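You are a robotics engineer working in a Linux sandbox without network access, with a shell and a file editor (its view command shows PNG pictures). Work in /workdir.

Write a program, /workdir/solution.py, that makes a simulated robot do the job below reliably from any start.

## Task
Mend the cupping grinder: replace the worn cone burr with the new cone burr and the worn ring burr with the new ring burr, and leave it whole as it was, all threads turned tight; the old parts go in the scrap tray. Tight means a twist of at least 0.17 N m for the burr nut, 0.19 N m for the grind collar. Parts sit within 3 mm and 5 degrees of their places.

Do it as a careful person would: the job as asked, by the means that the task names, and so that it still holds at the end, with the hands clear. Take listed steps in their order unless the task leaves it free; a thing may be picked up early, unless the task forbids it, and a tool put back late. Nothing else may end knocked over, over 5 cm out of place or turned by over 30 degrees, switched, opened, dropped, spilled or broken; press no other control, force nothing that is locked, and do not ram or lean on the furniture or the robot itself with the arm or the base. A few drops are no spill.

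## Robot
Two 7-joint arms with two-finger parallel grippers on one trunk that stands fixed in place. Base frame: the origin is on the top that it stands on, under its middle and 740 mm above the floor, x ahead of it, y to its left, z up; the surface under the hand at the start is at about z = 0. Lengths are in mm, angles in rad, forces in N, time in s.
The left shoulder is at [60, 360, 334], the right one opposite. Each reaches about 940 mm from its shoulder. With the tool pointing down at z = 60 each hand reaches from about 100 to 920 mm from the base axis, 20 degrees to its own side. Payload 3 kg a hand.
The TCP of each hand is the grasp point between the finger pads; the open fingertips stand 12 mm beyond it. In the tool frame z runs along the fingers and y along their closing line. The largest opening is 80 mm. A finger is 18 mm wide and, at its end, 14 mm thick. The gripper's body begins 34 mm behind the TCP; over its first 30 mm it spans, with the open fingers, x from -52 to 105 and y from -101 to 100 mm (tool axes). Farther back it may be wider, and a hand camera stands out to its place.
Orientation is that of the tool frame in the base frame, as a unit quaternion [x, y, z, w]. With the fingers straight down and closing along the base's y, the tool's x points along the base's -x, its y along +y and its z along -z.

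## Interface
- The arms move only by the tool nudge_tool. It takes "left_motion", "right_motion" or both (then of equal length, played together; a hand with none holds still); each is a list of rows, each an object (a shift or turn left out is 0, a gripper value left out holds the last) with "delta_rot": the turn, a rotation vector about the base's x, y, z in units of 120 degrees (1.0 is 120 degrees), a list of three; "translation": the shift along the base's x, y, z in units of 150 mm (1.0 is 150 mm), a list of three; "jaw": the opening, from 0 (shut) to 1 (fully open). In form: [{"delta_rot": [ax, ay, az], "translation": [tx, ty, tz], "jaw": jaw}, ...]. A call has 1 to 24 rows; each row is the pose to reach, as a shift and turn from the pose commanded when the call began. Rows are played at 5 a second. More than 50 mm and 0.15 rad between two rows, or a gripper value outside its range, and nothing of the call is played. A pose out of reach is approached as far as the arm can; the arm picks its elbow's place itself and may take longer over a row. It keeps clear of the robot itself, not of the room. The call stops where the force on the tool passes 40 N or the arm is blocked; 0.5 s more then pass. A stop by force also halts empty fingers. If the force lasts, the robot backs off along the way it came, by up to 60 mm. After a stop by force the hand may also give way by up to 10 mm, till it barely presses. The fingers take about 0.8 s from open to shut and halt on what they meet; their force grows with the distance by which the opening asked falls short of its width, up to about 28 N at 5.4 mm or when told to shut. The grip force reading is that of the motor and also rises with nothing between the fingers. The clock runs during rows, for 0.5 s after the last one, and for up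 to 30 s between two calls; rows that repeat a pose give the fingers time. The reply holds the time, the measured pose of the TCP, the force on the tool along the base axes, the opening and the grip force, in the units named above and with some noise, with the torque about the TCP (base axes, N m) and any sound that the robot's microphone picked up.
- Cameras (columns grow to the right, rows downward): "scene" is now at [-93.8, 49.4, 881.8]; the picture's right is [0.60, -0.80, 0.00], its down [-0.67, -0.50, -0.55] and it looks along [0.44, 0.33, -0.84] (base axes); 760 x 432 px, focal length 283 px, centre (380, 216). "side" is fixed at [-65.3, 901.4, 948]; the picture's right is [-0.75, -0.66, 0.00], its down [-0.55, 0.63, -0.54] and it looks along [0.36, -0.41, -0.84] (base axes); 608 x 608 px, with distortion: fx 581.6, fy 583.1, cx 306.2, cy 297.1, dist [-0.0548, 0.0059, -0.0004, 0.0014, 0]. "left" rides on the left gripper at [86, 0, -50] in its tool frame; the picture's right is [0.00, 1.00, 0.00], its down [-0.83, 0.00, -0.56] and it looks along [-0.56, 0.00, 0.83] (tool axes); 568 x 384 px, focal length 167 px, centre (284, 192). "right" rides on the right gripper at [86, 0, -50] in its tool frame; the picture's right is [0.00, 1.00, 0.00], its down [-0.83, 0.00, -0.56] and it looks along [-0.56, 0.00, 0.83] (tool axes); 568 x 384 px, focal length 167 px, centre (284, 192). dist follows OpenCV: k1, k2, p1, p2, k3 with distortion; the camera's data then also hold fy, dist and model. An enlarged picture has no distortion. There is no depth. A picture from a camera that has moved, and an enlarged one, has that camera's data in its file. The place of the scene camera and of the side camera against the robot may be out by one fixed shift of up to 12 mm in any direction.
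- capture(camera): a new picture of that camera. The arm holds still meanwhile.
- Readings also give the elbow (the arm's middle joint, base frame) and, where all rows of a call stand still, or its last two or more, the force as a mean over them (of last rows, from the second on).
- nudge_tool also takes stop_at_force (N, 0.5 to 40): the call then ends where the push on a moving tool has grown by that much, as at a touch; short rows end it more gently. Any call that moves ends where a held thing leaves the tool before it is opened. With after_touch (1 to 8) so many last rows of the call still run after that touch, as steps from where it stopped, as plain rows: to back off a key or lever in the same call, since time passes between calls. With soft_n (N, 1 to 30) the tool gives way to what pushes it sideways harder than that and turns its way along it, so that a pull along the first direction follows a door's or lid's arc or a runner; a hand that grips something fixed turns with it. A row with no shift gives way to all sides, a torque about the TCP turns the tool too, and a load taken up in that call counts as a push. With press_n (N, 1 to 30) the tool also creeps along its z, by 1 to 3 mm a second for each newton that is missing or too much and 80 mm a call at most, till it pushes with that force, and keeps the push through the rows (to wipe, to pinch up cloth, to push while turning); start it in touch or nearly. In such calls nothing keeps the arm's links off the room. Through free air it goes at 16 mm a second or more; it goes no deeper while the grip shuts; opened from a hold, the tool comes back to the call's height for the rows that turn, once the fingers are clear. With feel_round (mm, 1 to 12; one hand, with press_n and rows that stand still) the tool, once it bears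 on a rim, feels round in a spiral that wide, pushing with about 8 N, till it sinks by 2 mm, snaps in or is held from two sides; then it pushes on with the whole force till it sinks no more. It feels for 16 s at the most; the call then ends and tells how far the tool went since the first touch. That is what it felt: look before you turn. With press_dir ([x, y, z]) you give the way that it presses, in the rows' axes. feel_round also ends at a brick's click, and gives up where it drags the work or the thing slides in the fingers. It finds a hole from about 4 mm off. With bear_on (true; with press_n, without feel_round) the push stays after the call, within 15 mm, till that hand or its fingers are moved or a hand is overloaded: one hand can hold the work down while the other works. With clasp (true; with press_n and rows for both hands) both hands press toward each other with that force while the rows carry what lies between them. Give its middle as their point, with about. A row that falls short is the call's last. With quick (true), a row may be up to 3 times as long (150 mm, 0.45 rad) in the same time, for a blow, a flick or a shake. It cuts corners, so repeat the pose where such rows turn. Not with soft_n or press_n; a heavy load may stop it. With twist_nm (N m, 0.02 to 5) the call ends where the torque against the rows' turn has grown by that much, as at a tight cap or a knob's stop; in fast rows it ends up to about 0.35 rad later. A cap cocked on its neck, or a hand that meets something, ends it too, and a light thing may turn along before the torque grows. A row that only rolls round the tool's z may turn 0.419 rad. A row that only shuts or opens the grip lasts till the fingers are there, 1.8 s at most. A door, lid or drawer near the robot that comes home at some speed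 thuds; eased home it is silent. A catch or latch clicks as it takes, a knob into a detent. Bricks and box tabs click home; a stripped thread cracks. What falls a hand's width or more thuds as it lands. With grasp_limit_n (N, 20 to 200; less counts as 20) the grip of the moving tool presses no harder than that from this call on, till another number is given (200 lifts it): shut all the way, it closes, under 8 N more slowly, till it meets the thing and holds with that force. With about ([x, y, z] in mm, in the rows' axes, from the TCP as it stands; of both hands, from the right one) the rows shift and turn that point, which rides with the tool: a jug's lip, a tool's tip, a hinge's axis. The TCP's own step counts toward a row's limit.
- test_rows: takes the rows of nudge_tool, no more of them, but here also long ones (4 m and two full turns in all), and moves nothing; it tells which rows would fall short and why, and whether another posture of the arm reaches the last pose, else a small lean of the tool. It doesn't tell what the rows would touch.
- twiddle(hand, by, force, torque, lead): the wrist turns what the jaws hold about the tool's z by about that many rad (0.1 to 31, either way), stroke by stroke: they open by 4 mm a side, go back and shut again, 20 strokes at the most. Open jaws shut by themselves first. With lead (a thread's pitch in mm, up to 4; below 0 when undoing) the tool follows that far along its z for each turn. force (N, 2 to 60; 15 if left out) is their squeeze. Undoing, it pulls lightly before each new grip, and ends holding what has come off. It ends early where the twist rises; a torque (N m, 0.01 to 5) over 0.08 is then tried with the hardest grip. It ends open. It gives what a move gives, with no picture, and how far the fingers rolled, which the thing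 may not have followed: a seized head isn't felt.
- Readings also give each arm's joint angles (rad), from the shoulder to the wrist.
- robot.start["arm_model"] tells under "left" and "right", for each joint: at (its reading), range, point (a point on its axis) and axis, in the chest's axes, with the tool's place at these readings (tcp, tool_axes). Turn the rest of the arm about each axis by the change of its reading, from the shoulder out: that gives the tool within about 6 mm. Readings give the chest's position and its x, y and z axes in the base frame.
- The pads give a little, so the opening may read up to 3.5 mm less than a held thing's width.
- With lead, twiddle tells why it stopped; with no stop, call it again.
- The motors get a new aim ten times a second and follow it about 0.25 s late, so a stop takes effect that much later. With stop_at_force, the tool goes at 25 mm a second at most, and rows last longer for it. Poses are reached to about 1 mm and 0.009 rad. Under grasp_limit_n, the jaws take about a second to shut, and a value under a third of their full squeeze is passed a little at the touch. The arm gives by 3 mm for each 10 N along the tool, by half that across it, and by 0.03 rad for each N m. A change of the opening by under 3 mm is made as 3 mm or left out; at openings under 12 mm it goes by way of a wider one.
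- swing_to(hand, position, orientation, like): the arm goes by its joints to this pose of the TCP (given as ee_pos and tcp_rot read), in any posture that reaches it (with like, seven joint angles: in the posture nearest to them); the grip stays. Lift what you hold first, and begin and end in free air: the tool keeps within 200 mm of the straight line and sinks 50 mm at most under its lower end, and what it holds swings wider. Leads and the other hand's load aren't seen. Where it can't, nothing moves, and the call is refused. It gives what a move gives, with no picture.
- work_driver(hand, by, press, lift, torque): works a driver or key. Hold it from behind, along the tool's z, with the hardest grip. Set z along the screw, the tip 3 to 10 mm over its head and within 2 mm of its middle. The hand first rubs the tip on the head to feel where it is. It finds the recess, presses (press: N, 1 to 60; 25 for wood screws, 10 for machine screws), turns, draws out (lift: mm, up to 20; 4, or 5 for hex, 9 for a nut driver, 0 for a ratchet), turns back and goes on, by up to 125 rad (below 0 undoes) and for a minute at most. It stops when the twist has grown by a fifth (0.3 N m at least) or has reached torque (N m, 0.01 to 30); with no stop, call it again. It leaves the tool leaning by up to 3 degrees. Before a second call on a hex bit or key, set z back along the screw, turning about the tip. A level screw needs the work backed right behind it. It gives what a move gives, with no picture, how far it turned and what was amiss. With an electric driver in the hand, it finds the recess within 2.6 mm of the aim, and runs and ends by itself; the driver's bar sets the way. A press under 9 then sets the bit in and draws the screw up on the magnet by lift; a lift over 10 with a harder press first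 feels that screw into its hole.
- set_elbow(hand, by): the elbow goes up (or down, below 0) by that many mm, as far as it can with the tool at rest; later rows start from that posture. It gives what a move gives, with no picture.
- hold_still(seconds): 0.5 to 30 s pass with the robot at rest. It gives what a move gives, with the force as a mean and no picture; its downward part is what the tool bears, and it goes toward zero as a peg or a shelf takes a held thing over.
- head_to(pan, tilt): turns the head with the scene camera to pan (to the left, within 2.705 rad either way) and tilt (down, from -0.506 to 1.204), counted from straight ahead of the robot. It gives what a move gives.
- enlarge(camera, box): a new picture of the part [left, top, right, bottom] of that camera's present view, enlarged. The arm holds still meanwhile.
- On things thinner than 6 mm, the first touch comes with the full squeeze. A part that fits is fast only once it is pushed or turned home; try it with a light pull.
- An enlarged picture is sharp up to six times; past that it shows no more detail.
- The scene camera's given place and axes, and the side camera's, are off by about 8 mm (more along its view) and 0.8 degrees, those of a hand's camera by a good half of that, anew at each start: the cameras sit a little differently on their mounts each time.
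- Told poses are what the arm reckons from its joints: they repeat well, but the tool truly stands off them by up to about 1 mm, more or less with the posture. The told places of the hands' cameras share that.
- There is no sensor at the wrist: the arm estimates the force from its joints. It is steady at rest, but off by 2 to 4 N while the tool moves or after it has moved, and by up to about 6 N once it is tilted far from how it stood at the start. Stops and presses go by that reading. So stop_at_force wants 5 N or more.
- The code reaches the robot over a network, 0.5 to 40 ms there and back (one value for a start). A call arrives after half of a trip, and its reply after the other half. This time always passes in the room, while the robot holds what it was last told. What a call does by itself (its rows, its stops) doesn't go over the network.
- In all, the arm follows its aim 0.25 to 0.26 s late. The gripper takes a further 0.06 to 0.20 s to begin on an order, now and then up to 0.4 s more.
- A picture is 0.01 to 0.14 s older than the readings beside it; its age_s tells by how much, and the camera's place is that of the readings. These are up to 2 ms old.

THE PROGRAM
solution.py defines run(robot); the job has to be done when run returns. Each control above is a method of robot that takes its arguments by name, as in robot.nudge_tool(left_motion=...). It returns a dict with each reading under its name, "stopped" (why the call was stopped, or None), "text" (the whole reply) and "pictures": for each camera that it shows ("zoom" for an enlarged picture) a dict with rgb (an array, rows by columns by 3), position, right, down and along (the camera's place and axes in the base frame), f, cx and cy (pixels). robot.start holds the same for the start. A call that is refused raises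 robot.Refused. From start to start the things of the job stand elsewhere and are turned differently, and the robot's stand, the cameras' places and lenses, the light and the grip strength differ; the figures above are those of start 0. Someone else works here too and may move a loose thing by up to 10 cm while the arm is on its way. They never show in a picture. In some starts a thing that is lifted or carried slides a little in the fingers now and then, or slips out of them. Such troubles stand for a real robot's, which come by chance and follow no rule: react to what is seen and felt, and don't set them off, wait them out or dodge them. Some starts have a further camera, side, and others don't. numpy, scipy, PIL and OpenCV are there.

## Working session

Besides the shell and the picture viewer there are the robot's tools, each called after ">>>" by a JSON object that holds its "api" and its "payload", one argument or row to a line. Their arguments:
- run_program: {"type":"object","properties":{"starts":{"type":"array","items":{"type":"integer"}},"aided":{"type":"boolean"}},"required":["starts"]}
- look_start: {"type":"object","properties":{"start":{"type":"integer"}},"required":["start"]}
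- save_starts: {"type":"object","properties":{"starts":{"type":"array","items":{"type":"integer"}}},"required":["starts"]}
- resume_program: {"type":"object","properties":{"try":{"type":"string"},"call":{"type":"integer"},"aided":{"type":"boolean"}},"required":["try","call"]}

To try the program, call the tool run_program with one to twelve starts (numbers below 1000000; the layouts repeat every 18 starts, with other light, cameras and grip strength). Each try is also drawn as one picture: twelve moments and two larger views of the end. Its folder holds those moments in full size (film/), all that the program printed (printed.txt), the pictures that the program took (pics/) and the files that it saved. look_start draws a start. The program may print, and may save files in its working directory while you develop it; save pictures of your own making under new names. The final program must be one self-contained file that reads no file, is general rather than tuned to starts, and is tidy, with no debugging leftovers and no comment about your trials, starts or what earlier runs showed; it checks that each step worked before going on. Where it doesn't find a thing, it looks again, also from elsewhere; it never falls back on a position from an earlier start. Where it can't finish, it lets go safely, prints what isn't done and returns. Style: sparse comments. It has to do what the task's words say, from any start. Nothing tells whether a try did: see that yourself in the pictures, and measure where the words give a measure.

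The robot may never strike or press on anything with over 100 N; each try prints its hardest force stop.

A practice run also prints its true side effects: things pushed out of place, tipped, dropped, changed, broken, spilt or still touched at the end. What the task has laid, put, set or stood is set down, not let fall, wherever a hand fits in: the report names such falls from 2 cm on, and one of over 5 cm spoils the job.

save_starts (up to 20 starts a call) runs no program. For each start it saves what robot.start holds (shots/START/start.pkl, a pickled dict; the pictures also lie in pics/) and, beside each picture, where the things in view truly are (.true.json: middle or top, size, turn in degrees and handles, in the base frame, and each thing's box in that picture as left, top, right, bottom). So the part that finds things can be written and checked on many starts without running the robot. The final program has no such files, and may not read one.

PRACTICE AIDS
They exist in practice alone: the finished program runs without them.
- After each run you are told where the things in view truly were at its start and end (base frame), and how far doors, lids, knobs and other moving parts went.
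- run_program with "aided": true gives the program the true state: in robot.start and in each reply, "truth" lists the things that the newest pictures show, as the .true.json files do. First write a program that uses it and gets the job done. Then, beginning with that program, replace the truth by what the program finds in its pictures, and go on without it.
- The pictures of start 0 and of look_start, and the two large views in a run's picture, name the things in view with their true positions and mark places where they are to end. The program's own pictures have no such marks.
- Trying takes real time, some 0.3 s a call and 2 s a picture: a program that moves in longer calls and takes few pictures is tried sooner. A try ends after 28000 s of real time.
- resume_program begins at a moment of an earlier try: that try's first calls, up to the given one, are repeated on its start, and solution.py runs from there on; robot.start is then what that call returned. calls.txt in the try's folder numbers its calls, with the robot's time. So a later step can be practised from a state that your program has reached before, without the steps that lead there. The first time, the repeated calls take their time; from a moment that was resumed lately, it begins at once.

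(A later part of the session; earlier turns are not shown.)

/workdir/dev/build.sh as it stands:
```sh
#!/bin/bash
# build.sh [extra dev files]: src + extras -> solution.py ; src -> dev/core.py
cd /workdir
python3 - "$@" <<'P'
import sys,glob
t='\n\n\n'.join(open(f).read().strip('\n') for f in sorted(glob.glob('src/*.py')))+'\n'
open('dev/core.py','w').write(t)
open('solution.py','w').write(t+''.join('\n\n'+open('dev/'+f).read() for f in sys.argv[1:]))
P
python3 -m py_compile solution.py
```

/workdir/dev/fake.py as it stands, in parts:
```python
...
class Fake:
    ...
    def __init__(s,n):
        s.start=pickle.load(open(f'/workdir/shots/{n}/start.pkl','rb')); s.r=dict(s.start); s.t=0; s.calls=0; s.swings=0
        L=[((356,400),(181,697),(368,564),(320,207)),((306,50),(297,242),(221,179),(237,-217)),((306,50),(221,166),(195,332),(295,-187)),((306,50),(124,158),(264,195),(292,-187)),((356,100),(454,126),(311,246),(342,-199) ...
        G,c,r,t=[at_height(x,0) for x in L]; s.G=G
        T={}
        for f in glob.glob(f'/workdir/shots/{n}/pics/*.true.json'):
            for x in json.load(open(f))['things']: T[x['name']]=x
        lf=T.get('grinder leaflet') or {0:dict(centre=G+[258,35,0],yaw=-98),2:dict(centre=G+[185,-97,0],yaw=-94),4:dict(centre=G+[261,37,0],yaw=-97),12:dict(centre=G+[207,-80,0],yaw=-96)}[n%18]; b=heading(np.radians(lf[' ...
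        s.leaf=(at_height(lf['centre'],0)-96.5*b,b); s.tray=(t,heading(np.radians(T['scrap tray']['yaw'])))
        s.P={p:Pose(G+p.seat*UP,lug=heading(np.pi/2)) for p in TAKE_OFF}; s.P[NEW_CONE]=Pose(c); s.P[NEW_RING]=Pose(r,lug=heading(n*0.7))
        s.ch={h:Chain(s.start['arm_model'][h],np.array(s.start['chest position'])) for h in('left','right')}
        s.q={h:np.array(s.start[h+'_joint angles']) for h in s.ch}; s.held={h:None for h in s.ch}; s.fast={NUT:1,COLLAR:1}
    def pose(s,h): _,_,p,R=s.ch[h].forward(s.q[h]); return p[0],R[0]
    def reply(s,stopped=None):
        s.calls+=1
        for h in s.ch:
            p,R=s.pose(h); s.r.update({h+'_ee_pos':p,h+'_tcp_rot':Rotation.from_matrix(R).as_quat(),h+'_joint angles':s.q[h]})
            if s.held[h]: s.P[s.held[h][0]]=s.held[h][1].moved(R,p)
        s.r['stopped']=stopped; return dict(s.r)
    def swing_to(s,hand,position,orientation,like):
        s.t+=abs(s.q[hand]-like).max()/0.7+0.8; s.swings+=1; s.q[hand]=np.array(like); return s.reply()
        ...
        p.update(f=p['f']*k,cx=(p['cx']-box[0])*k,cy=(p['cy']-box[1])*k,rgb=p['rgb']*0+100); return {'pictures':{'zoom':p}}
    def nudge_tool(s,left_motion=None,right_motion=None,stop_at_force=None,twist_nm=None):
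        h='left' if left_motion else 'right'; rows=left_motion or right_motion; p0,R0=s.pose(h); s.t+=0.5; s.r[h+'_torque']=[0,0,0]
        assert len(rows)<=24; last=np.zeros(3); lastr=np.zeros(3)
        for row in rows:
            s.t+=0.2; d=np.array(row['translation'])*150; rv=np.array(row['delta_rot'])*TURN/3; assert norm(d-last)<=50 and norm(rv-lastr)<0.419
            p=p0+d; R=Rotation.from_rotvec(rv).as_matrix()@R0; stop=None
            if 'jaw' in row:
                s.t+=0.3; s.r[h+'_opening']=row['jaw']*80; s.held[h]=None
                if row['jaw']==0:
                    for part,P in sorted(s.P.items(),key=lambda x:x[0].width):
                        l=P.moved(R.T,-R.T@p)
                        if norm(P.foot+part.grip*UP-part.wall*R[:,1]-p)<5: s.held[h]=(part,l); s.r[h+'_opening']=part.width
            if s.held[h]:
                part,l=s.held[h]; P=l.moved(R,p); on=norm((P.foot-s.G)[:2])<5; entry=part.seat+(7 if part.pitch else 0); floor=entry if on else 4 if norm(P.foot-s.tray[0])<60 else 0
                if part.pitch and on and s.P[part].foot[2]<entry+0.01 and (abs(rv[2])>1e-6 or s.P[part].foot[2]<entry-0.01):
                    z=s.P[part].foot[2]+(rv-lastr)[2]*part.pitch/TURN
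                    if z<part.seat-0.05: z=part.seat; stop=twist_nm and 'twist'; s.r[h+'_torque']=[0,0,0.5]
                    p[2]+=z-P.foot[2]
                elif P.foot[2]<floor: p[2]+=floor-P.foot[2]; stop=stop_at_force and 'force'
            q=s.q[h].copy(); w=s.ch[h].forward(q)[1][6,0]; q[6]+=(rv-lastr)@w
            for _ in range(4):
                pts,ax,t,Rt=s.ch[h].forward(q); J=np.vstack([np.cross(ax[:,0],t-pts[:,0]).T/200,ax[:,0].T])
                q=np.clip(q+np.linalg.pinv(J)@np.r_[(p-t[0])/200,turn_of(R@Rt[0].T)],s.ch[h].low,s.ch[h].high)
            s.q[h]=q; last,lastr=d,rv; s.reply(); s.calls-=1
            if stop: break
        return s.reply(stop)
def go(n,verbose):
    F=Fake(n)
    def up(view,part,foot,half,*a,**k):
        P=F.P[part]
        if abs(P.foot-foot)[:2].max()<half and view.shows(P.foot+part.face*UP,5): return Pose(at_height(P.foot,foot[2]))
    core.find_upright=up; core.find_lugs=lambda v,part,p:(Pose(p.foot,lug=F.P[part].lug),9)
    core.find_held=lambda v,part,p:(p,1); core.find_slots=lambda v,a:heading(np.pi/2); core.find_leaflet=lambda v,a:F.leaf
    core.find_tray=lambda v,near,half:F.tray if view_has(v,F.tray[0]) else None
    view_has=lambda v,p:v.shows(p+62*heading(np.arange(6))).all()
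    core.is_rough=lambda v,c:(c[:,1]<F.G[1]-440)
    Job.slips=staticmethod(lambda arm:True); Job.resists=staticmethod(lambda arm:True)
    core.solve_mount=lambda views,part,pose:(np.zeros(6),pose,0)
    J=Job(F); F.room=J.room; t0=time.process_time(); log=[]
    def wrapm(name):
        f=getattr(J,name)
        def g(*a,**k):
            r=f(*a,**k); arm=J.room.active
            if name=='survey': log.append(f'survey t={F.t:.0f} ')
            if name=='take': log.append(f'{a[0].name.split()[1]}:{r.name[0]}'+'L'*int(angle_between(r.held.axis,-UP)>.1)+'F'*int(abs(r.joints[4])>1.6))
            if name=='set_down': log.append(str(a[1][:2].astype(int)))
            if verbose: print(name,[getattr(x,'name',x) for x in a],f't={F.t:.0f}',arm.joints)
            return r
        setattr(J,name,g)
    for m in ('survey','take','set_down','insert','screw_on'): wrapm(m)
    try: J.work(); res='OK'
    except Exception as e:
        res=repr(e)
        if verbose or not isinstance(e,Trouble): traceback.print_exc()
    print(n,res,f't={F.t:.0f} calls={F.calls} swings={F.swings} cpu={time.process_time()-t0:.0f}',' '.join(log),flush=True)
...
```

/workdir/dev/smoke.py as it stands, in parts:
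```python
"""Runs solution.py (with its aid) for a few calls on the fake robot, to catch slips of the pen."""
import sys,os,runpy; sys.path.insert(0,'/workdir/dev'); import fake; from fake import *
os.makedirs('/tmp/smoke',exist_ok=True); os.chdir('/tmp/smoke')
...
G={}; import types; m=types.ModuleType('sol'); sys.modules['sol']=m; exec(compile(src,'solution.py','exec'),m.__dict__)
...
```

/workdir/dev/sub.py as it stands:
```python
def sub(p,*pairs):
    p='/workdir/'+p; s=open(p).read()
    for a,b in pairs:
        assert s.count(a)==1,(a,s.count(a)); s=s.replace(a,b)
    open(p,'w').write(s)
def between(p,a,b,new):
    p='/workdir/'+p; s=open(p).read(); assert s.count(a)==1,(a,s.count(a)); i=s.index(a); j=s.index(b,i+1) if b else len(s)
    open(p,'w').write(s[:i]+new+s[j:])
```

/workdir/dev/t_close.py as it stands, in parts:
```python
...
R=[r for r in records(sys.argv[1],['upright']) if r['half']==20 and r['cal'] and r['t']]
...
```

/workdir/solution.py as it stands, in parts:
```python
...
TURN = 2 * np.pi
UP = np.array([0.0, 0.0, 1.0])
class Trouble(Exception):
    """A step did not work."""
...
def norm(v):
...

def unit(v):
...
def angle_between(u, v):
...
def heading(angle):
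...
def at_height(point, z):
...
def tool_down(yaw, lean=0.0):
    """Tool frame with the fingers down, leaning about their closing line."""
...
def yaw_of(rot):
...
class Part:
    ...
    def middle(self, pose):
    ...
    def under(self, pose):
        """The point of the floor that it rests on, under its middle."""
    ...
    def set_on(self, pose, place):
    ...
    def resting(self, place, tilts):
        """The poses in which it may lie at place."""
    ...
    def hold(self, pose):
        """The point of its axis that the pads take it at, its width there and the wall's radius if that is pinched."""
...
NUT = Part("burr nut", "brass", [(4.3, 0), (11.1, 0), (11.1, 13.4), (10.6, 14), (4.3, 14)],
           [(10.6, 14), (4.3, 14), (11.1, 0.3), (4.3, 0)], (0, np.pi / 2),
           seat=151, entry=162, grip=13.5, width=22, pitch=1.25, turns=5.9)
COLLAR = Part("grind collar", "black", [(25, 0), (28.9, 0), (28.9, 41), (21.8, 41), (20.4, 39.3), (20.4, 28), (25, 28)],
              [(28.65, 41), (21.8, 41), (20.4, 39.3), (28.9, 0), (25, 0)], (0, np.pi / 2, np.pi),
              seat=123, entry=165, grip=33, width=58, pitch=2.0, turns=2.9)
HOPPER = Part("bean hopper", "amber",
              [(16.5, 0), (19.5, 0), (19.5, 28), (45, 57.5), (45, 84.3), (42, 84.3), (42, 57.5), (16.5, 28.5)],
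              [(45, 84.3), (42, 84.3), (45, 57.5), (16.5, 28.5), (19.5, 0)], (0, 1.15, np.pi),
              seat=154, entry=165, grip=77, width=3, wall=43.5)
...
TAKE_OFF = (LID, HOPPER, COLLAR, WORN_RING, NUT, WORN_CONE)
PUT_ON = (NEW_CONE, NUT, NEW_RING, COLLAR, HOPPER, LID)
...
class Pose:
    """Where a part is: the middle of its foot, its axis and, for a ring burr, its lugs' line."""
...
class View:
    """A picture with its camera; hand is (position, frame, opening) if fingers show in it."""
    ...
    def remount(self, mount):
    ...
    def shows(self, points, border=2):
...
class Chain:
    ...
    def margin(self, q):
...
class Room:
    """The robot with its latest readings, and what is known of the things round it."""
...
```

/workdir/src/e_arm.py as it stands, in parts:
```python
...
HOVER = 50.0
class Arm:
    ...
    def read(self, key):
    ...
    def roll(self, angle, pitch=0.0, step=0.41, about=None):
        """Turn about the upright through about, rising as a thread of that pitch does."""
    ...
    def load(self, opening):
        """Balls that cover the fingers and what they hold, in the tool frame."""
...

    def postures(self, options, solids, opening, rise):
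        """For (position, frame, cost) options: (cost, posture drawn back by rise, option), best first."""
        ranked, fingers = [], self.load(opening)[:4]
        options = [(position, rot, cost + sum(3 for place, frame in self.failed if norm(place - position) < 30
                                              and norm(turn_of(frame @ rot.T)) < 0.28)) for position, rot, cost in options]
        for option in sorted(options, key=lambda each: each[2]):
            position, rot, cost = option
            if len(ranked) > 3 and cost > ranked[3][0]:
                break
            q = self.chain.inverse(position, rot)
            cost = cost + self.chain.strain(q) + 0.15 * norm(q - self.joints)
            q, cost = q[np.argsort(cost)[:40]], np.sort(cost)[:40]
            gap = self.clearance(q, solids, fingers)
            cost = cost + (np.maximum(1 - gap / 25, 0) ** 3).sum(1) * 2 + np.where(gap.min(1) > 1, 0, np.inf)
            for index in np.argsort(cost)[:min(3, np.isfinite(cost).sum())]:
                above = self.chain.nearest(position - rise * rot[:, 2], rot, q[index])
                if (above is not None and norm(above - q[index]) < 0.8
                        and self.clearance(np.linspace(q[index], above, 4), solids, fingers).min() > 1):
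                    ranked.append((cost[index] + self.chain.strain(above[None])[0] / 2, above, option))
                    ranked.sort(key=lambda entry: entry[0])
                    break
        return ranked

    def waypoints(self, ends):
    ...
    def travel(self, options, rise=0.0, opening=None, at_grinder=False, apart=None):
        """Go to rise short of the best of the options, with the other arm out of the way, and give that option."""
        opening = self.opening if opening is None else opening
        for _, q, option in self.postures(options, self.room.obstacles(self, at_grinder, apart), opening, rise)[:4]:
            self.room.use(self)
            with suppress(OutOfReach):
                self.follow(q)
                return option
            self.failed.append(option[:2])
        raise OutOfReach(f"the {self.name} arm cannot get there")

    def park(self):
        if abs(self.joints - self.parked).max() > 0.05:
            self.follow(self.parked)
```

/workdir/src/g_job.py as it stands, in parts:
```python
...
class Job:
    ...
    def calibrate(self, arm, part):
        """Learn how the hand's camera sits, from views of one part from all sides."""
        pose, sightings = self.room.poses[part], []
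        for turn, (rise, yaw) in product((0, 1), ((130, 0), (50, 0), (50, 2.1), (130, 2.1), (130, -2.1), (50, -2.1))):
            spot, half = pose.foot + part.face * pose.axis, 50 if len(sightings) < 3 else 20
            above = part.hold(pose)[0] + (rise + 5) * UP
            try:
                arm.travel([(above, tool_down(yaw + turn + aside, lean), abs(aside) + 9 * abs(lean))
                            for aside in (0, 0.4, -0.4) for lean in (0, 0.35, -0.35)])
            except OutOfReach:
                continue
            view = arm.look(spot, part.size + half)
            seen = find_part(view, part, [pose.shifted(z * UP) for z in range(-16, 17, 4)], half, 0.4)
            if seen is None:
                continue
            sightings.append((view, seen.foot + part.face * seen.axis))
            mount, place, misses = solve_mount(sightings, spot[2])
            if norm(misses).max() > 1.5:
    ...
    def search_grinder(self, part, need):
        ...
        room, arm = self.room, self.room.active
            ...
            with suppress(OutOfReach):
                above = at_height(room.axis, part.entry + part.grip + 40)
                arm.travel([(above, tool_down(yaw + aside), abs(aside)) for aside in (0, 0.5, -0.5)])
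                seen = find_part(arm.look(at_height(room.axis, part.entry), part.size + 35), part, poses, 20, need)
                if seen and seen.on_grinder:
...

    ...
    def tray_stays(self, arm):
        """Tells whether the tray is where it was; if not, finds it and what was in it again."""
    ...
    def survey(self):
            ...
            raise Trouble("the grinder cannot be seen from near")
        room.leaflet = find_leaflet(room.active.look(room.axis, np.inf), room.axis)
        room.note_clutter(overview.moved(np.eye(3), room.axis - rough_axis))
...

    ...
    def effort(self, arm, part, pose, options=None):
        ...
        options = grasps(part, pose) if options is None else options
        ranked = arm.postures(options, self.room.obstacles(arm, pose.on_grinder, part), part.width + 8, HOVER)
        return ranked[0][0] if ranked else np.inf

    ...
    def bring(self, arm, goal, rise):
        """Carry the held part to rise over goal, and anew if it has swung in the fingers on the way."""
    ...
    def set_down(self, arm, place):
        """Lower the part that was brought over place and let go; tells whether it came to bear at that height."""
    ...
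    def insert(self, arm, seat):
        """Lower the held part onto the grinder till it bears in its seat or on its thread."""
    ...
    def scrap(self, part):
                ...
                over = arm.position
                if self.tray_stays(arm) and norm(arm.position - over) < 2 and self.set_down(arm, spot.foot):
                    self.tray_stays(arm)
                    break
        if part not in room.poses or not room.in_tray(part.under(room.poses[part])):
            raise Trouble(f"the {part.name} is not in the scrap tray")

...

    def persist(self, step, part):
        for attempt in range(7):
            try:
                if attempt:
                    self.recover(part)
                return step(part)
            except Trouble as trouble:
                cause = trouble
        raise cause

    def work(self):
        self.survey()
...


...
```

```bash
cd /workdir; python3 - <<'P'
import sys; sys.path.insert(0,'/workdir/dev')
from sub import *
sub('src/e_arm.py',
('''    def park(self):''','''    def hover(self, position, yaw):
        """Go to position with the tool about upright and about at that yaw."""
        self.travel([(position, tool_down(yaw + aside, lean), abs(aside) + 9 * abs(lean))
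                     for aside in (0, 0.4, -0.4) for lean in (0, 0.35, -0.35)])

    def park(self):'''))
sub('src/g_job.py',
('''            above = part.hold(pose)[0] + (rise + 5) * UP
            try:
                arm.travel([(above, tool_down(yaw + turn + aside, lean), abs(aside) + 9 * abs(lean))
                            for aside in (0, 0.4, -0.4) for lean in (0, 0.35, -0.35)])
''','''            try:
                arm.hover(part.hold(pose)[0] + rise * UP, yaw + turn)
'''),
('((130, 0), (50, 0), (50, 2.1), (130, 2.1), (130, -2.1), (50, -2.1))','((130, 0), (55, 0), (55, 2.1), (130, 2.1), (130, -2.1), (55, -2.1))'),
('''                above = at_height(room.axis, part.entry + part.grip + 40)
                arm.travel([(above, tool_down(yaw + aside), abs(aside)) for aside in (0, 0.5, -0.5)])
''','''                arm.hover(at_height(room.axis, part.entry + part.grip + 40), yaw)
'''),
('''        room.leaflet = find_leaflet''','''        with suppress(OutOfReach):
            room.active.hover(at_height(room.axis, 385), 0)
        room.leaflet = find_leaflet'''),
('''                if self.tray_stays(arm) and norm(arm.position - over) < 2 and self.set_down(arm, spot.foot):
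                    self.tray_stays(arm)
                    break
''','''                if not self.tray_stays(arm):
                    continue
                if norm(arm.position - over) > 2:
                    self.bring(arm, spot, HOVER)
                if self.set_down(arm, spot.foot):
                    self.tray_stays(room.active)
                    break
'''))
between('src/g_job.py','    def persist(','    def work(','''    def persist(self, step, part):
        for _ in range(6):
            with suppress(Trouble):
                return step(part)
            self.recover(part)
        return step(part)

''')
P
cat > dev/aid.py <<'E'
import pickle, time, traceback, builtins
np.set_printoptions(precision=2, suppress=True, linewidth=200)
LOG = open('log.txt', 'w', buffering=1)
def print(*a): builtins.print(*a, file=LOG)
D = dict(n=0, truth=[], rec=[], known={}, t0=time.time(), notes=[], fmax=0)
PARTS = {p.name: p for p in TAKE_OFF + PUT_ON}
def f1(v): return '[' + ' '.join('%.1f' % x for x in v) + ']'
def f2(v): return '[' + ' '.join('%.2f' % x for x in v) + ']'
_T = Trouble.__init__
def tinit(self, *a):
    _T(self, *a)
    if type(self) is Trouble: print('  TROUBLE', *a); D['notes'].append(f"#{D['n']} {a[0]}")
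Trouble.__init__ = tinit
_call = Room.call
def call(self, control, **a):
    D['n'] += 1; D['room'] = self
    try: r = _call(self, control, **a)
    except Trouble as e:
        D['n'] -= 1
        if control == 'swing_to':
            arm = [x for x in self.arms if x.name == a['hand']][0]
            print(f"  #{D['n']} REFUSED {arm.name[0]} {f1(arm.position)}->{f1(a['position'])} q={f2(arm.joints)}->{f2(a['like'])} {arm.part and arm.part.name}")
        else: print(f"  #{D['n']} REFUSED {e}")
        raise
    if 'pictures' in r and r['pictures']:
        D['truth'] = r.get('truth') or []; D['k'] = D.get('k', 0) + 1
        for t in D['truth']: D['known'][t['name']] = t
    if control in ('nudge_tool', 'swing_to'):
        h = a.get('hand') or ('left' if 'left_motion' in a else 'right'); arm = [x for x in self.arms if x.name == h][0]
        extra = [l for l in r['text'].split('\n') if l and not l.startswith(('left_', 'right_', 'chest', 'head pan', 'time', 'left joints', 'right joints', 'stopped', 'stops so far'))]
        if control == 'swing_to': what = 'swing e=' + f1(arm.position - a['position']) + ' dq=%.2f' % abs(arm.joints - a['like']).max()
        else:
            rows = a[h + '_motion']; x = rows[-1]
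            what = f"n{len(rows)} d={f1(np.array(x['translation'])*150)} rz={x['delta_rot'][2]*TURN/3:.2f}" + (f" jaw={x['jaw']*80:.0f}" if 'jaw' in x else '') + ''.join(f' {k[:5]}={v}' for k, v in a.items() if 'motion' not in k)
        s = r['stopped'] or ''
        print(f"  #{D['n']} t={r['time']:.0f} {h[0]} {what} p={f1(arm.position)} yaw={yaw_of(arm.rot):.2f} tilt={angle_between(arm.rot[:,2],-UP):.2f} F={f1(arm.read('contact_force'))} Tz={arm.twist:.2f} o={arm.opening} g={arm.read('grip_force'):.0f} m={arm.chain.margin(arm.joints):.2f}",
              ('TOUCH' if 'as was asked' in s else 'STOP ' + s[:120]) if s else '', ' | '.join(extra)[:200])
        if s and 'as was asked' not in s and 'left the tool' not in s: D['notes'].append(f"#{D['n']} {s[:90]}")
    return r
Room.call = call
_init = View.__init__
def init(self, picture, mount=None, hand=None, ground=None):
    _init(self, picture, mount, hand, ground); self.n, self.k, self.truth, self.mount = D['n'], D.get('k'), D['truth'], mount
    self.cam = D['room'].active.name if hand is not None else 'scene'
View.__init__ = init
def tr(view, name): return next((t for t in view.truth if t['name'] == name), None)
def rec(kind, view, **k): D['rec'].append(dict(kind=kind, n=view.n, pic=view.k, cam=view.cam, hand=view.hand, mount=view.mount, ground=view.ground, truth=view.truth, known=dict(D['known']), **k))
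def pd(p): return p and (p.foot.copy(), p.axis.copy(), p.lug.copy())
def say(t): return 'unlisted' if t is None else f"{f1(t['centre'])} yaw={t['yaw']:.0f} tilt={t['tilt']}"
_match = match
def match(*a):
    r = _match(*a); D['s'] = r[1]; return r
_part = find_part
def find_part(view, part, poses, half, need):
    D['s'] = 0; r = _part(view, part, poses, half, need); t = tr(view, part.name)
    rec('part', view, part=part.name, poses=[pd(p) for p in poses] if len(poses) < 140 else None, places=np.unique(np.round([part.under(p) for p in poses], 2), axis=0), half=half, need=need, got=pd(r), s=D['s'])
    if r or t or len(poses) < 100: print(f"  V{view.n} {part.name} n={len(poses)} half={half} s={D['s']:.2f}/{need} got={f1(part.middle(r)) + ' tilt=%.0f' % np.degrees(r.tilt) if r else None} truth={say(t)} err={f1(part.middle(r) - t['centre']) if r and t else ''}")
    return r
_lugs = find_lugs
def find_lugs(view, pose):
    r = _lugs(view, pose); t = min((t for t in view.truth if 'ring burr' in t['name']), key=lambda t: norm(t['centre'] - pose.foot), default=None); rec('lugs', view, part=t and t['name'], pose=pd(pose))
    print(f"  V{view.n} lugs {np.degrees(np.arctan2(r.lug[1], r.lug[0])) % 180:.0f} truth={t and t['yaw'] % 180}")
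    return r
_held = find_held
def find_held(view, part, pose):
    r = _held(view, part, pose); t = tr(view, part.name); rec('held', view, part=part.name, pose=pd(pose), got=pd(r)); R = view.hand[1]; mid = part.middle
    print(f"  V{view.n} held {part.name} s={D['s']:.2f}", r and f"moved={f1((mid(r) - mid(pose)) @ R)} tilt={np.degrees(r.tilt):.1f} (was {np.degrees(pose.tilt):.1f})", t and f"err={f1((mid(r or pose) - t['centre']) @ R)} {say(t)} lug={np.degrees(np.arctan2(pose.lug[1], pose.lug[0])):.0f}")
    return r
_tray = find_tray
def find_tray(view, near, half):
    r = _tray(view, near, half); t = tr(view, 'scrap tray'); rec('tray', view, near=near, half=half)
    if r or t: print(f"  V{view.n} tray", r and (f1(r.foot), round(np.degrees(np.arctan2(r.lug[1], r.lug[0]))) % 180), t and (t.get('top') or t['centre'], t['yaw'] % 180))
    return r
_leaf = find_leaflet
def find_leaflet(view, axis):
    r = _leaf(view, axis); t = D['known'].get('grinder leaflet'); rec('leaflet', view, axis=axis)
    print(f"  V{view.n} leaflet", r and (f1(r[0] + 96.5 * r[1]), round(np.degrees(np.arctan2(r[1][1], r[1][0]))) - 90), say(t))
    return r
_mount = solve_mount
def solve_mount(sightings, height):
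    r = _mount(sightings, height)
    if len(sightings) > 3: print(f"  MOUNT {f2(r[0] * [1, 1, 1, 100, 100, 100])} at={f2(r[1])} miss={f1(norm(r[2]))}")
    return r
def traced(name):
    f = getattr(Job, name)
    def g(self, *a, **k):
        print(f"{name} {[getattr(x, 'name', None) or (f1(x) if isinstance(x, np.ndarray) else '') for x in a]} #{D['n']} real={time.time() - D['t0']:.0f} cpu={time.process_time():.0f}")
        try: return f(self, *a, **k)
        except OutOfReach as e: print('  OUT', name, e); raise
    setattr(Job, name, g)
for _n in ('calibrate', 'search', 'search_grinder', 'take', 'set_down', 'lay_aside', 'insert', 'screw_on', 'unscrew', 'remove', 'scrap', 'install', 'recover'): traced(_n)
_recover = Job.recover
def recover(self, part): D['notes'].append(f"#{D['n']} recover {part.name}"); return _recover(self, part)
Job.recover = recover
_persist = Job.persist
def persist(self, step, part):
    r = self.room; k = len(D.setdefault('states', []))
    D['states'].append(dict(n=D['n'], left=len(self.steps), start={a: b for a, b in r.robot.start.items()} if not k else None, known=dict(D['known']),
        arms=[(a.mount, a.axis, a.target) for a in r.arms], active=r.active.name, room=(r.axis, r.leaflet, pd(r.tray), r.slots, r.clutter.data), poses={p.name: pd(x) for p, x in r.poses.items()}))
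    return _persist(self, step, part)
Job.persist = persist
def restore(robot, run_, n):
    S = pickle.load(open(f'/workdir/runs/{run_}/states.pkl', 'rb')); s = S[[s['n'] for s in S].index(n)]
    class First: start = S[0]['start']
    job = Job(First); r = job.room; r.robot = robot; D['room'] = r; D['n'] = s['n']; D['known'] = s['known']; r.call('hold_still', seconds=0.5)
    for a, (a.mount, a.axis, a.target) in zip(r.arms, s['arms']):
        if a.mount is not None: a.lens.remount(a.mount)
        if a.name == s['active']: r.active = a
    r.axis, r.leaflet, t, r.slots, c = s['room']; r.tray = Pose(*t); r.clutter = KDTree(c); r.poses = {PARTS[n]: Pose(*x) for n, x in s['poses'].items()}
    job.steps = job.steps[-s['left']:]
    return job
def watched(f, name):
    def g(arm, angle):
        r = f(arm, angle); print('  ', f.__name__, r); return r
    return staticmethod(g)
Job.nut_stays = watched(Job.nut_stays, 'burr nut'); Job.collar_resists = watched(Job.collar_resists, 'grind collar')
_work = Job.work
def work(self):
    try: _work(self); builtins.print('FINISHED', end=' ')
    except Exception as e:
        print('TRACE', ' > '.join(f'{x.name}:{x.lineno}' for x in traceback.extract_tb(e.__traceback__))); builtins.print('FAILED', repr(e), end=' '); raise
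Job.work = work
main = run
def run(robot):
    try: main(robot)
    finally:
        builtins.print(D['n'], 'calls, real', round(time.time() - D['t0']), '; '.join(D['notes'])[:700])
        pickle.dump(D['rec'], open('rec.pkl', 'wb')); pickle.dump(D.get('states'), open('states.pkl', 'wb'))
E
python3 - <<'P'
import sys; sys.path.insert(0,'/workdir/dev')
from sub import *
sub('dev/fake.py',
("s.tray=(t,heading(np.radians(T['scrap tray']['yaw'])))","s.tray=Pose(t,UP,heading(np.radians(T['scrap tray']['yaw'])))"),
("s.r['stopped']=stopped; return dict(s.r)","s.r['stopped']=stopped; s.r['text']=''; s.r['time']=s.t; return dict(s.r)"),
("stop_at_force=None,twist_nm=None):","stop_at_force=None,twist_nm=None,**kw):"),
("if norm(P.foot+part.grip*UP-part.wall*R[:,1]-p)<5: s.held[h]=(part,l); s.r[h+'_opening']=part.width","c,w,wall=part.hold(P)\n                        if norm(c-wall*R[:,1]-p)<12 and abs((c-wall*R[:,1]-p)@R[:,1])<3 and not (part.lugs and NUT in s.P and False): s.held[h]=(part,l); s.r[h+'_opening']=w"),
("s.r[h+'_opening']=row['jaw']*80; s.held[h]=None","s.r[h+'_opening']=row['jaw']*80; s.drop(h)"),
("norm(P.foot-s.tray[0])<60","norm(P.foot-s.tray.foot)<60"),
("elif P.foot[2]<floor: p[2]+=floor-P.foot[2];","elif part.under(P)[2]<floor: p[2]+=floor-part.under(P)[2];"),
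("    def swing_to(","""    def drop(s,h):
        if s.held[h]:
            part=s.held[h][0]; P=s.P[part]; u=part.under(P); r=min(part.rests,key=lambda r:abs(r-P.tilt)); way=unit(at_height(P.axis,0))
            s.P[part]=part.set_on(Pose(P.foot,UP*np.cos(r)+way*np.sin(r),unit(at_height(P.lug,0))),u)
        s.held[h]=None
    def swing_to("""))
between('dev/fake.py','def go(n,verbose):',None,'''def stubs(m,F):
    def fp(view,part,poses,half,need):
        P=F.P[part]; P=m.Pose(P.foot.copy(),P.axis.copy(),P.lug.copy())
        if view.shows(part.middle(P),5) and any(abs(part.middle(P)-part.middle(p))[:2].max()<half and abs(P.foot[2]-p.foot[2])<30 and abs(P.tilt-p.tilt)<0.3 for p in poses): return P
    m.find_part=fp; m.find_lugs=lambda v,p:p
    m.find_held=lambda v,part,p:p; m.find_leaflet=lambda v,a:F.leaf
    m.find_tray=lambda v,near,half:m.Pose(F.tray.foot,UP,F.tray.lug) if v.shows(F.tray.foot+62*heading(np.arange(6))).all() else None
    m.is_rough=lambda v,c,r:(c[:,1]<F.G[1]-440) if r<10 else np.array([min(norm(x-at_height(P.foot,0)) for P in F.P.values())<50 for x in c])
    m.Job.nut_stays=m.Job.collar_resists=staticmethod(lambda arm,a:(arm.roll(-a,1.25),True)[1])
    m.solve_mount=lambda s,h:(np.zeros(6),s[0][1],np.zeros((len(s),3)))
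def go(n,verbose,tip=None):
    F=Fake(n); stubs(core,F)
    J=Job(F); F.room=J.room; t0=time.process_time(); log=[]
    def wrapm(name):
        f=getattr(J,name)
        def g(*a,**k):
            r=f(*a,**k); arm=J.room.active
            if name=='survey': log.append(f'survey t={F.t:.0f} '+''.join(a.name[0] for a in J.room.arms if a.axis is not None))
            if name=='take': log.append(f'{a[0].name.split()[1]}:{r.name[0]}'+('L%.1f'%angle_between(r.held.axis,-UP))*int(angle_between(r.held.axis,-UP)>.1)+'F'*int(abs(r.joints[4])>1.6))
            if name=='set_down': log.append(str(a[1][:2].astype(int)))
            if name=='recover': log.append('RECOVER')
            if name=='lay_aside' and tip and (rest:=tip.pop(part_[0],None)):
                P=F.P[part_[0]]; F.P[part_[0]]=part_[0].resting(part_[0].under(P)+[20,30,0],[part_[0].rests[rest]])[0 if rest==2 else n]
            if name=='take': part_[:]=[a[0]]
            if verbose: print(name,[getattr(x,'name',x) for x in a],f't={F.t:.0f}',arm.joints)
            return r
        setattr(J,name,g)
    part_=[None]
    for m in ('survey','take','set_down','insert','screw_on','recover','lay_aside'): wrapm(m)
    try: J.work(); res='OK'
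    except Exception as e:
        res=repr(e)
        if verbose or not isinstance(e,Trouble): traceback.print_exc()
    print(n,res,f't={F.t:.0f} calls={F.calls} swings={F.swings} cpu={time.process_time()-t0:.0f}',' '.join(log),flush=True)
if __name__=='__main__':
    import os
    for n in sys.argv[1:]: go(int(n),len(sys.argv)==2,{COLLAR:2,NUT:1,HOPPER:1+int(n)%2} if os.environ.get('TIP') else None)
''')
open('/workdir/dev/smoke.py','w').write('''"""Runs solution.py (with its aid) on the fake robot, to catch slips of the pen."""
import sys,os,types; sys.path.insert(0,'/workdir/dev'); import fake; from fake import *
os.makedirs('/tmp/smoke',exist_ok=True); os.chdir('/tmp/smoke')
n=int(sys.argv[1]); F=Fake(n)
src=open('/workdir/solution.py').read(); cut=src.find('import pickle, time, traceback'); cut=len(src) if cut<0 else cut
m=types.ModuleType('sol'); sys.modules['sol']=m; exec(compile(src[:cut],'solution.py','exec'),m.__dict__)
by={p.name:p for p in m.TAKE_OFF+m.PUT_ON}; F.P={by[p.name]:P for p,P in F.P.items()}; stubs(m,F)
def truth(): return [dict(name=p.name,centre=(P.foot+P.axis*p.height/2).round().tolist(),yaw=0,tilt=0) for p,P in F.P.items()]+[dict(name='scrap tray',centre=F.tray.foot.tolist(),tilt=0,yaw=0)]
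e0=F.enlarge; F.enlarge=lambda camera,box:{**e0(camera,box),'truth':truth()}
exec(compile('\\n'*src[:cut].count('\\n')+src[cut:],'solution.py','exec'),m.__dict__)
i0=m.Room.__init__
def init(s,r): i0(s,r); F.room=s
m.Room.__init__=init; m.run(F); print(open('log.txt').read()[-300:])
''')
P
dev/build.sh aid.py; cd dev; time python3 fake.py 1 2>&1 | tail -30 | cut -c1-600
```

```text
set_down ['right', array([ 446., -190.,    0.])] t=76 [ 0.6  0.2 -0.1  2.6  0.1  0.3  1.1]
lay_aside ['right', [<core.Arm object at 0x7f244e394b90>]] t=76 [ 0.6  0.2 -0.1  2.6  0.1  0.3  1.1]
take ['bean hopper', None] t=85 [ 1.  -0.2  0.   2.5  0.   0.9  1. ]
set_down ['right', array([ 326., -110.,    0.])] t=99 [-0.8  0.3  1.5  2.7 -0.6  0.5 -1.2]
lay_aside ['right', [<core.Arm object at 0x7f244e394b90>]] t=99 [-0.8  0.3  1.5  2.7 -0.6  0.5 -1.2]
take ['grind collar', None] t=163 [ 0.1 -0.1  0.9  2.4  0.1  0.8 -3.6]
set_down ['right', array([ 406., -330.,    0.])] t=177 [-1.4  0.3  1.3  2.8 -0.9  0.4 -3.2]
lay_aside ['right', [<core.Arm object at 0x7f244e394b90>]] t=177 [-1.4  0.3  1.3  2.8 -0.9  0.4 -3.2]
take ['worn ring burr', Pose(foot=array([ 219.7, -201.7,    4. ]), axis=array([0., 0., 1.]), lug=array([1., 0., 0.]))] t=200 [-1.3  0.5  2.1  2.7 -0.6  0.8 -0.8]
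set_down ['left', array([ 219.7, -201.7,    4. ])] t=211 [ 1.   0.5  0.3  2.1 -0.3  0.6 -0.4]
take ['burr nut', None] t=298 [ 0.8 -0.2  0.1  2.7  0.   0.7  1.8]
set_down ['left', array([186., -70.,   0.])] t=307 [ 1.5  0.3 -0.2  2.6  0.2  0.3  1.7]
lay_aside ['left', [<core.Arm object at 0x7f244f04fa10>]] t=307 [ 1.5  0.3 -0.2  2.6  0.2  0.3  1.7]
take ['worn cone burr', Pose(foot=array([ 252.2, -242.4,    4. ]), axis=array([0., 0., 1.]), lug=array([1., 0., 0.]))] t=316 [ 1.3 -0.3 -0.4  2.7 -0.2  0.7  1.6]
set_down ['left', array([ 252.2, -242.4,    4. ])] t=325 [ 1.2  0.6  0.1  1.9 -0.1  0.6  0.3]
take ['new cone burr', Pose(foot=array([306.,  50., 129.]), axis=array([0., 0., 1.]), lug=array([0., 1., 0.]))] t=349 [ 1.1  0.7  0.1  1.8 -0.1  0.7 -0.8]
insert ['right', Pose(foot=array([306.,  50., 129.]), axis=array([0., 0., 1.]), lug=array([0., 1., 0.]))] t=357 [ 1.2  0.1 -0.2  2.5  0.   0.6 -0.8]
take ['burr nut', Pose(foot=array([306.,  50., 151.]), axis=array([0., 0., 1.]), lug=array([0., 1., 0.]))] t=372 [ 1.5  0.4 -0.5  2.4 -2.6 -0.4 -1.5]
insert ['right', Pose(foot=array([306.,  50., 151.]), axis=array([0., 0., 1.]), lug=array([0., 1., 0.]))] t=381 [ 1.4  0.1 -0.4  2.5  0.   0.6 -3.4]
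screw_on ['right', 'burr nut', Pose(foot=array([306.,  50., 151.]), axis=array([0., 0., 1.]), lug=array([0., 1., 0.]))] t=469 [ 1.4  0.1 -0.4  2.5  0.   0.6  0.2]
take ['new ring burr', Pose(foot=array([306.,  50., 129.]), axis=array([0., 0., 1.]), lug=array([0., 1., 0.]))] t=481 [ 1.3  0.5 -0.   2.2  0.   0.5  0.2]
insert ['right', Pose(foot=array([306.,  50., 129.]), axis=array([0., 0., 1.]), lug=array([0., 1., 0.]))] t=490 [ 0.9  0.1  0.2  2.5 -0.   0.6 -0.9]
take ['grind collar', Pose(foot=array([306.,  50., 123.]), axis=array([0., 0., 1.]), lug=array([0., 1., 0.]))] t=507 [ 1.6  0.3 -1.3  2.8  0.9  0.4 -1.1]
insert ['right', Pose(foot=array([306.,  50., 123.]), axis=array([0., 0., 1.]), lug=array([0., 1., 0.]))] t=518 [ 1.8  0.1 -0.8  2.5  0.1  0.6 -3.5]
screw_on ['right', 'grind collar', Pose(foot=array([306.,  50., 123.]), axis=array([0., 0., 1.]), lug=array([0., 1., 0.]))] t=555 [ 1.8  0.1 -0.8  2.5  0.2  0.6 -2.3]
take ['bean hopper', Pose(foot=array([306.,  50., 154.]), axis=array([0., 0., 1.]), lug=array([0., 1., 0.]))] t=571 [ 2.3  0.3 -1.5  2.7  0.6  0.5 -2. ]
insert ['right', Pose(foot=array([306.,  50., 154.]), axis=array([0., 0., 1.]), lug=array([0., 1., 0.]))] t=580 [ 2.1  0.1 -1.   2.3  0.1  0.8 -2.1]
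take ['hopper lid', Pose(foot=array([306.,  50., 231.]), axis=array([0., 0., 1.]), lug=array([0., 1., 0.]))] t=595 [ 1.   0.2 -0.5  2.6  0.3  0.3 -1.7]
insert ['right', Pose(foot=array([306.,  50., 231.]), axis=array([0., 0., 1.]), lug=array([0., 1., 0.]))] t=601 [ 1.  -0.1  0.   2.4  0.   0.8 -1.6]
1 OK t=603 calls=422 swings=90 cpu=49 survey t=59 lr lid:r [ 446 -190] hopper:r [ 326 -110] collar:r [ 406 -330] ring:l [ 219 -201] nut:l [186 -70] cone:l [ 252 -242] cone:r nut:rF ring:r collar:r hopper:r lid:r
real	0m49.564s
user	0m49.317s
sys	0m0.136s
```

```bash
cd /workdir/dev; export OMP_NUM_THREADS=1; (python3 smoke.py 5 2>&1 | tail -8 | cut -c1-300) & python3 -m cProfile -s cumtime fake.py 11 2>&1 | grep -v "^take\|^set_down\|^lay_\|^insert\|^screw" | head -32 | cut -c1-260; wait
```

```text
FINISHED 437 calls, real 44 #60 force; #78 force; #126 force; #147 force; #211 force; #230 force; #248 force; #266 force; #336 force; #353 force; #375 force; #414 force; #431 force
.0 0.0] Tz=0.00 o=31.0 g=0 m=0.72  
  #436 t=603 r swing e=[0.0 0.0 0.0] dq=0.00 p=[243.1 -646.4 400.0] yaw=0.57 tilt=0.00 F=[0.0 0.0 0.0] Tz=0.00 o=31.0 g=0 m=0.50  
  #437 t=605 r swing e=[0.0 0.0 0.0] dq=0.00 p=[-100.2 -709.9 472.1] yaw=-1.20 tilt=0.00 F=[0.0 0.0 0.0] Tz=0.00 o=31.0 g=0 m=0.79  

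survey [] t=64 [-1.3 -0.3  2.4  1.7  0.2  1.2 -3. ]
11 OK t=625 calls=444 swings=90 cpu=55 survey t=64 lr lid:r [236  20] hopper:r [176 140] collar:r [356  60] ring:r [407 -54] nut:r [436  80] cone:r [ 412 -106] cone:lF nut:r ring:lL0.3F [416 400] ring:l collar:r hopper:r lid:r
         35019413 function calls (34988960 primitive calls) in 55.803 seconds

   Ordered by: cumulative time

   ncalls  tottime  percall  cumtime  percall filename:lineno(function)
    532/1    0.004    0.000   55.807   55.807 {built-in method builtins.exec}
        1    0.000    0.000   55.807   55.807 fake.py:1(<module>)
        1    0.000    0.000   55.415   55.415 fake.py:78(go)
        1    0.000    0.000   55.399   55.399 core.py:1527(work)
       12    0.000    0.000   52.383    4.365 core.py:1520(persist)
      143    0.331    0.002   47.864    0.335 core.py:753(postures)
      102    0.002    0.000   38.701    0.379 core.py:1251(effort)
    34/29    0.001    0.000   34.099    1.176 fake.py:83(g)
20029/15441    0.009    0.000   32.201    0.002 {built-in method builtins.min}
       72    0.005    0.000   29.914    0.415 core.py:1257(serves)
     9333    0.545    0.000   25.912    0.003 core.py:744(clearance)
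        2    0.000    0.000   23.856   11.928 core.py:1472(scrap)
    18746   21.880    0.001   22.710    0.001 core.py:618(distances)
    10037    2.987    0.000   22.461    0.002 core.py:553(inverse)
       13    0.000    0.000   20.990    1.615 core.py:1302(take)
        8    0.000    0.000   20.807    2.601 core.py:1447(fetch)
       13    0.000    0.000   20.208    1.554 core.py:1280(grasp)
       13    0.001    0.000   19.909    1.531 core.py:1262(sight)
        6    0.000    0.000   18.535    3.089 core.py:1490(install)
        4    0.000    0.000   17.534    4.384 core.py:1461(tray_spot)
       24    0.000    0.000   17.532    0.730 core.py:1466(cost)
       60    0.000    0.000   17.501    0.292 core.py:1468(<genexpr>)
       28    0.002    0.000   14.628    0.522 core.py:1266(cost)
       41    0.002    0.000   13.277    0.324 core.py:858(travel)
    60222    0.850    0.000   12.074    0.000 core.py:516(two_turns)
```

```bash
cd /workdir; python3 - <<'P'
import sys; sys.path.insert(0,'/workdir/dev')
from sub import *
sub('src/e_arm.py',
('def postures(self, options, solids, opening, rise):','def postures(self, options, solids, opening, rise, count):'),
('(cost, posture drawn back by rise, option), best first.','so many of (cost, posture drawn back by rise, option), best first.'),
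('if len(ranked) > 3 and cost > ranked[3][0]:','if len(ranked) >= count and cost + 0.5 > ranked[count - 1][0]:'),
('''            q, cost = q[np.argsort(cost)[:40]], np.sort(cost)[:40]
''','''            if not (cost < (ranked[count - 1][0] if len(ranked) >= count else np.inf)).any():
                continue
            q, cost = q[np.argsort(cost)[:40]], np.sort(cost)[:40]
'''),
('        return ranked\n','        return ranked[:count]\n'),
('opening, rise)[:4]:','opening, rise, 4):'))
sub('src/g_job.py',('part.width + 8, HOVER)','part.width + 8, HOVER, 1)'))
P
dev/build.sh aid.py; cd dev; export OMP_NUM_THREADS=1; (python3 smoke.py 5 2>&1 | head -1 | cut -c1-100) & TIP=1 python3 fake.py 11 6 2>&1 | cut -c1-600; wait
```

```text
FINISHED 437 calls, real 35 #60 force; #78 force; #126 force; #147 force; #211 force; #230 force; #2
11 Trouble('no hand gets a good hold of the burr nut') t=1048 calls=995 swings=174 cpu=77 survey t=64 lr lid:r [236  20] hopper:r [176 140] collar:r [356  60] ring:r [420 -99] nut:r [ 516 -160] cone:r [415 -47] cone:lF nut:rL2.4 [ 516 -160] nut:rL1.9 [ 516 -160] nut:rL1.6 [ 516 -160] nut:rL1.6 [ 516 -160] nut:rL1.6 [ 516 -160] nut:rL1.6 [ 516 -160] RECOVER nut:rL1.6 [ 516 -160] nut:rL1.6 [ 516 -160] nut:rL1.6 [ 516 -160] nut:rL1.6 [ 516 -160] nut:rL1.6 [ 516 -160] nut:rL1.6 [ 516 -160] RECOVER nut:rL1.6 [ 516 -160] nut:rL1.6 [ 516 -160] nut:rL1.6 [ 516 -160] nut:rL1.6 [ 516 -160] nut:rL1.6 [ 5
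6 Trouble('no hand gets a good hold of the burr nut') t=1046 calls=972 swings=157 cpu=94 survey t=57 lr lid:r [356 260] hopper:r [ 416 -300] collar:r [ 356 -160] ring:l [ 211 -181] nut:l [196 -60] cone:l [ 229 -229] cone:lF nut:lL1.9 [196 -60] nut:lL1.9 [196 -60] nut:lL1.3 [196 -60] nut:lL1.1 [196 -60] nut:lL1.1 [196 -60] nut:lL1.1 [196 -60] RECOVER nut:lL1.1 [196 -60] nut:lL1.1 [196 -60] nut:lL1.1 [196 -60] nut:lL1.1 [196 -60] nut:lL1.1 [196 -60] nut:lL1.1 [196 -60] RECOVER nut:lL1.1 [196 -60] nut:lL1.1 [196 -60] nut:lL1.1 [196 -60] nut:lL1.1 [196 -60] nut:lL1.1 [196 -60] nut:lL1.1 [196 -60] 
```

```bash
cd /workdir && ls && wc -l src/* dev/aid.py solution.py && ls runs | tail -5
```

```text
__pycache__
dev
old
pics
runs
shots
solution.py
src
start0
    94 src/a_head.py
   125 src/b_parts.py
   290 src/c_vision.py
   114 src/d_kin.py
   251 src/e_arm.py
   152 src/f_room.py
   512 src/g_job.py
   128 dev/aid.py
  1676 solution.py
  3342 total
021_start36
022_start47
023_start36
024_start36
025_start42
```

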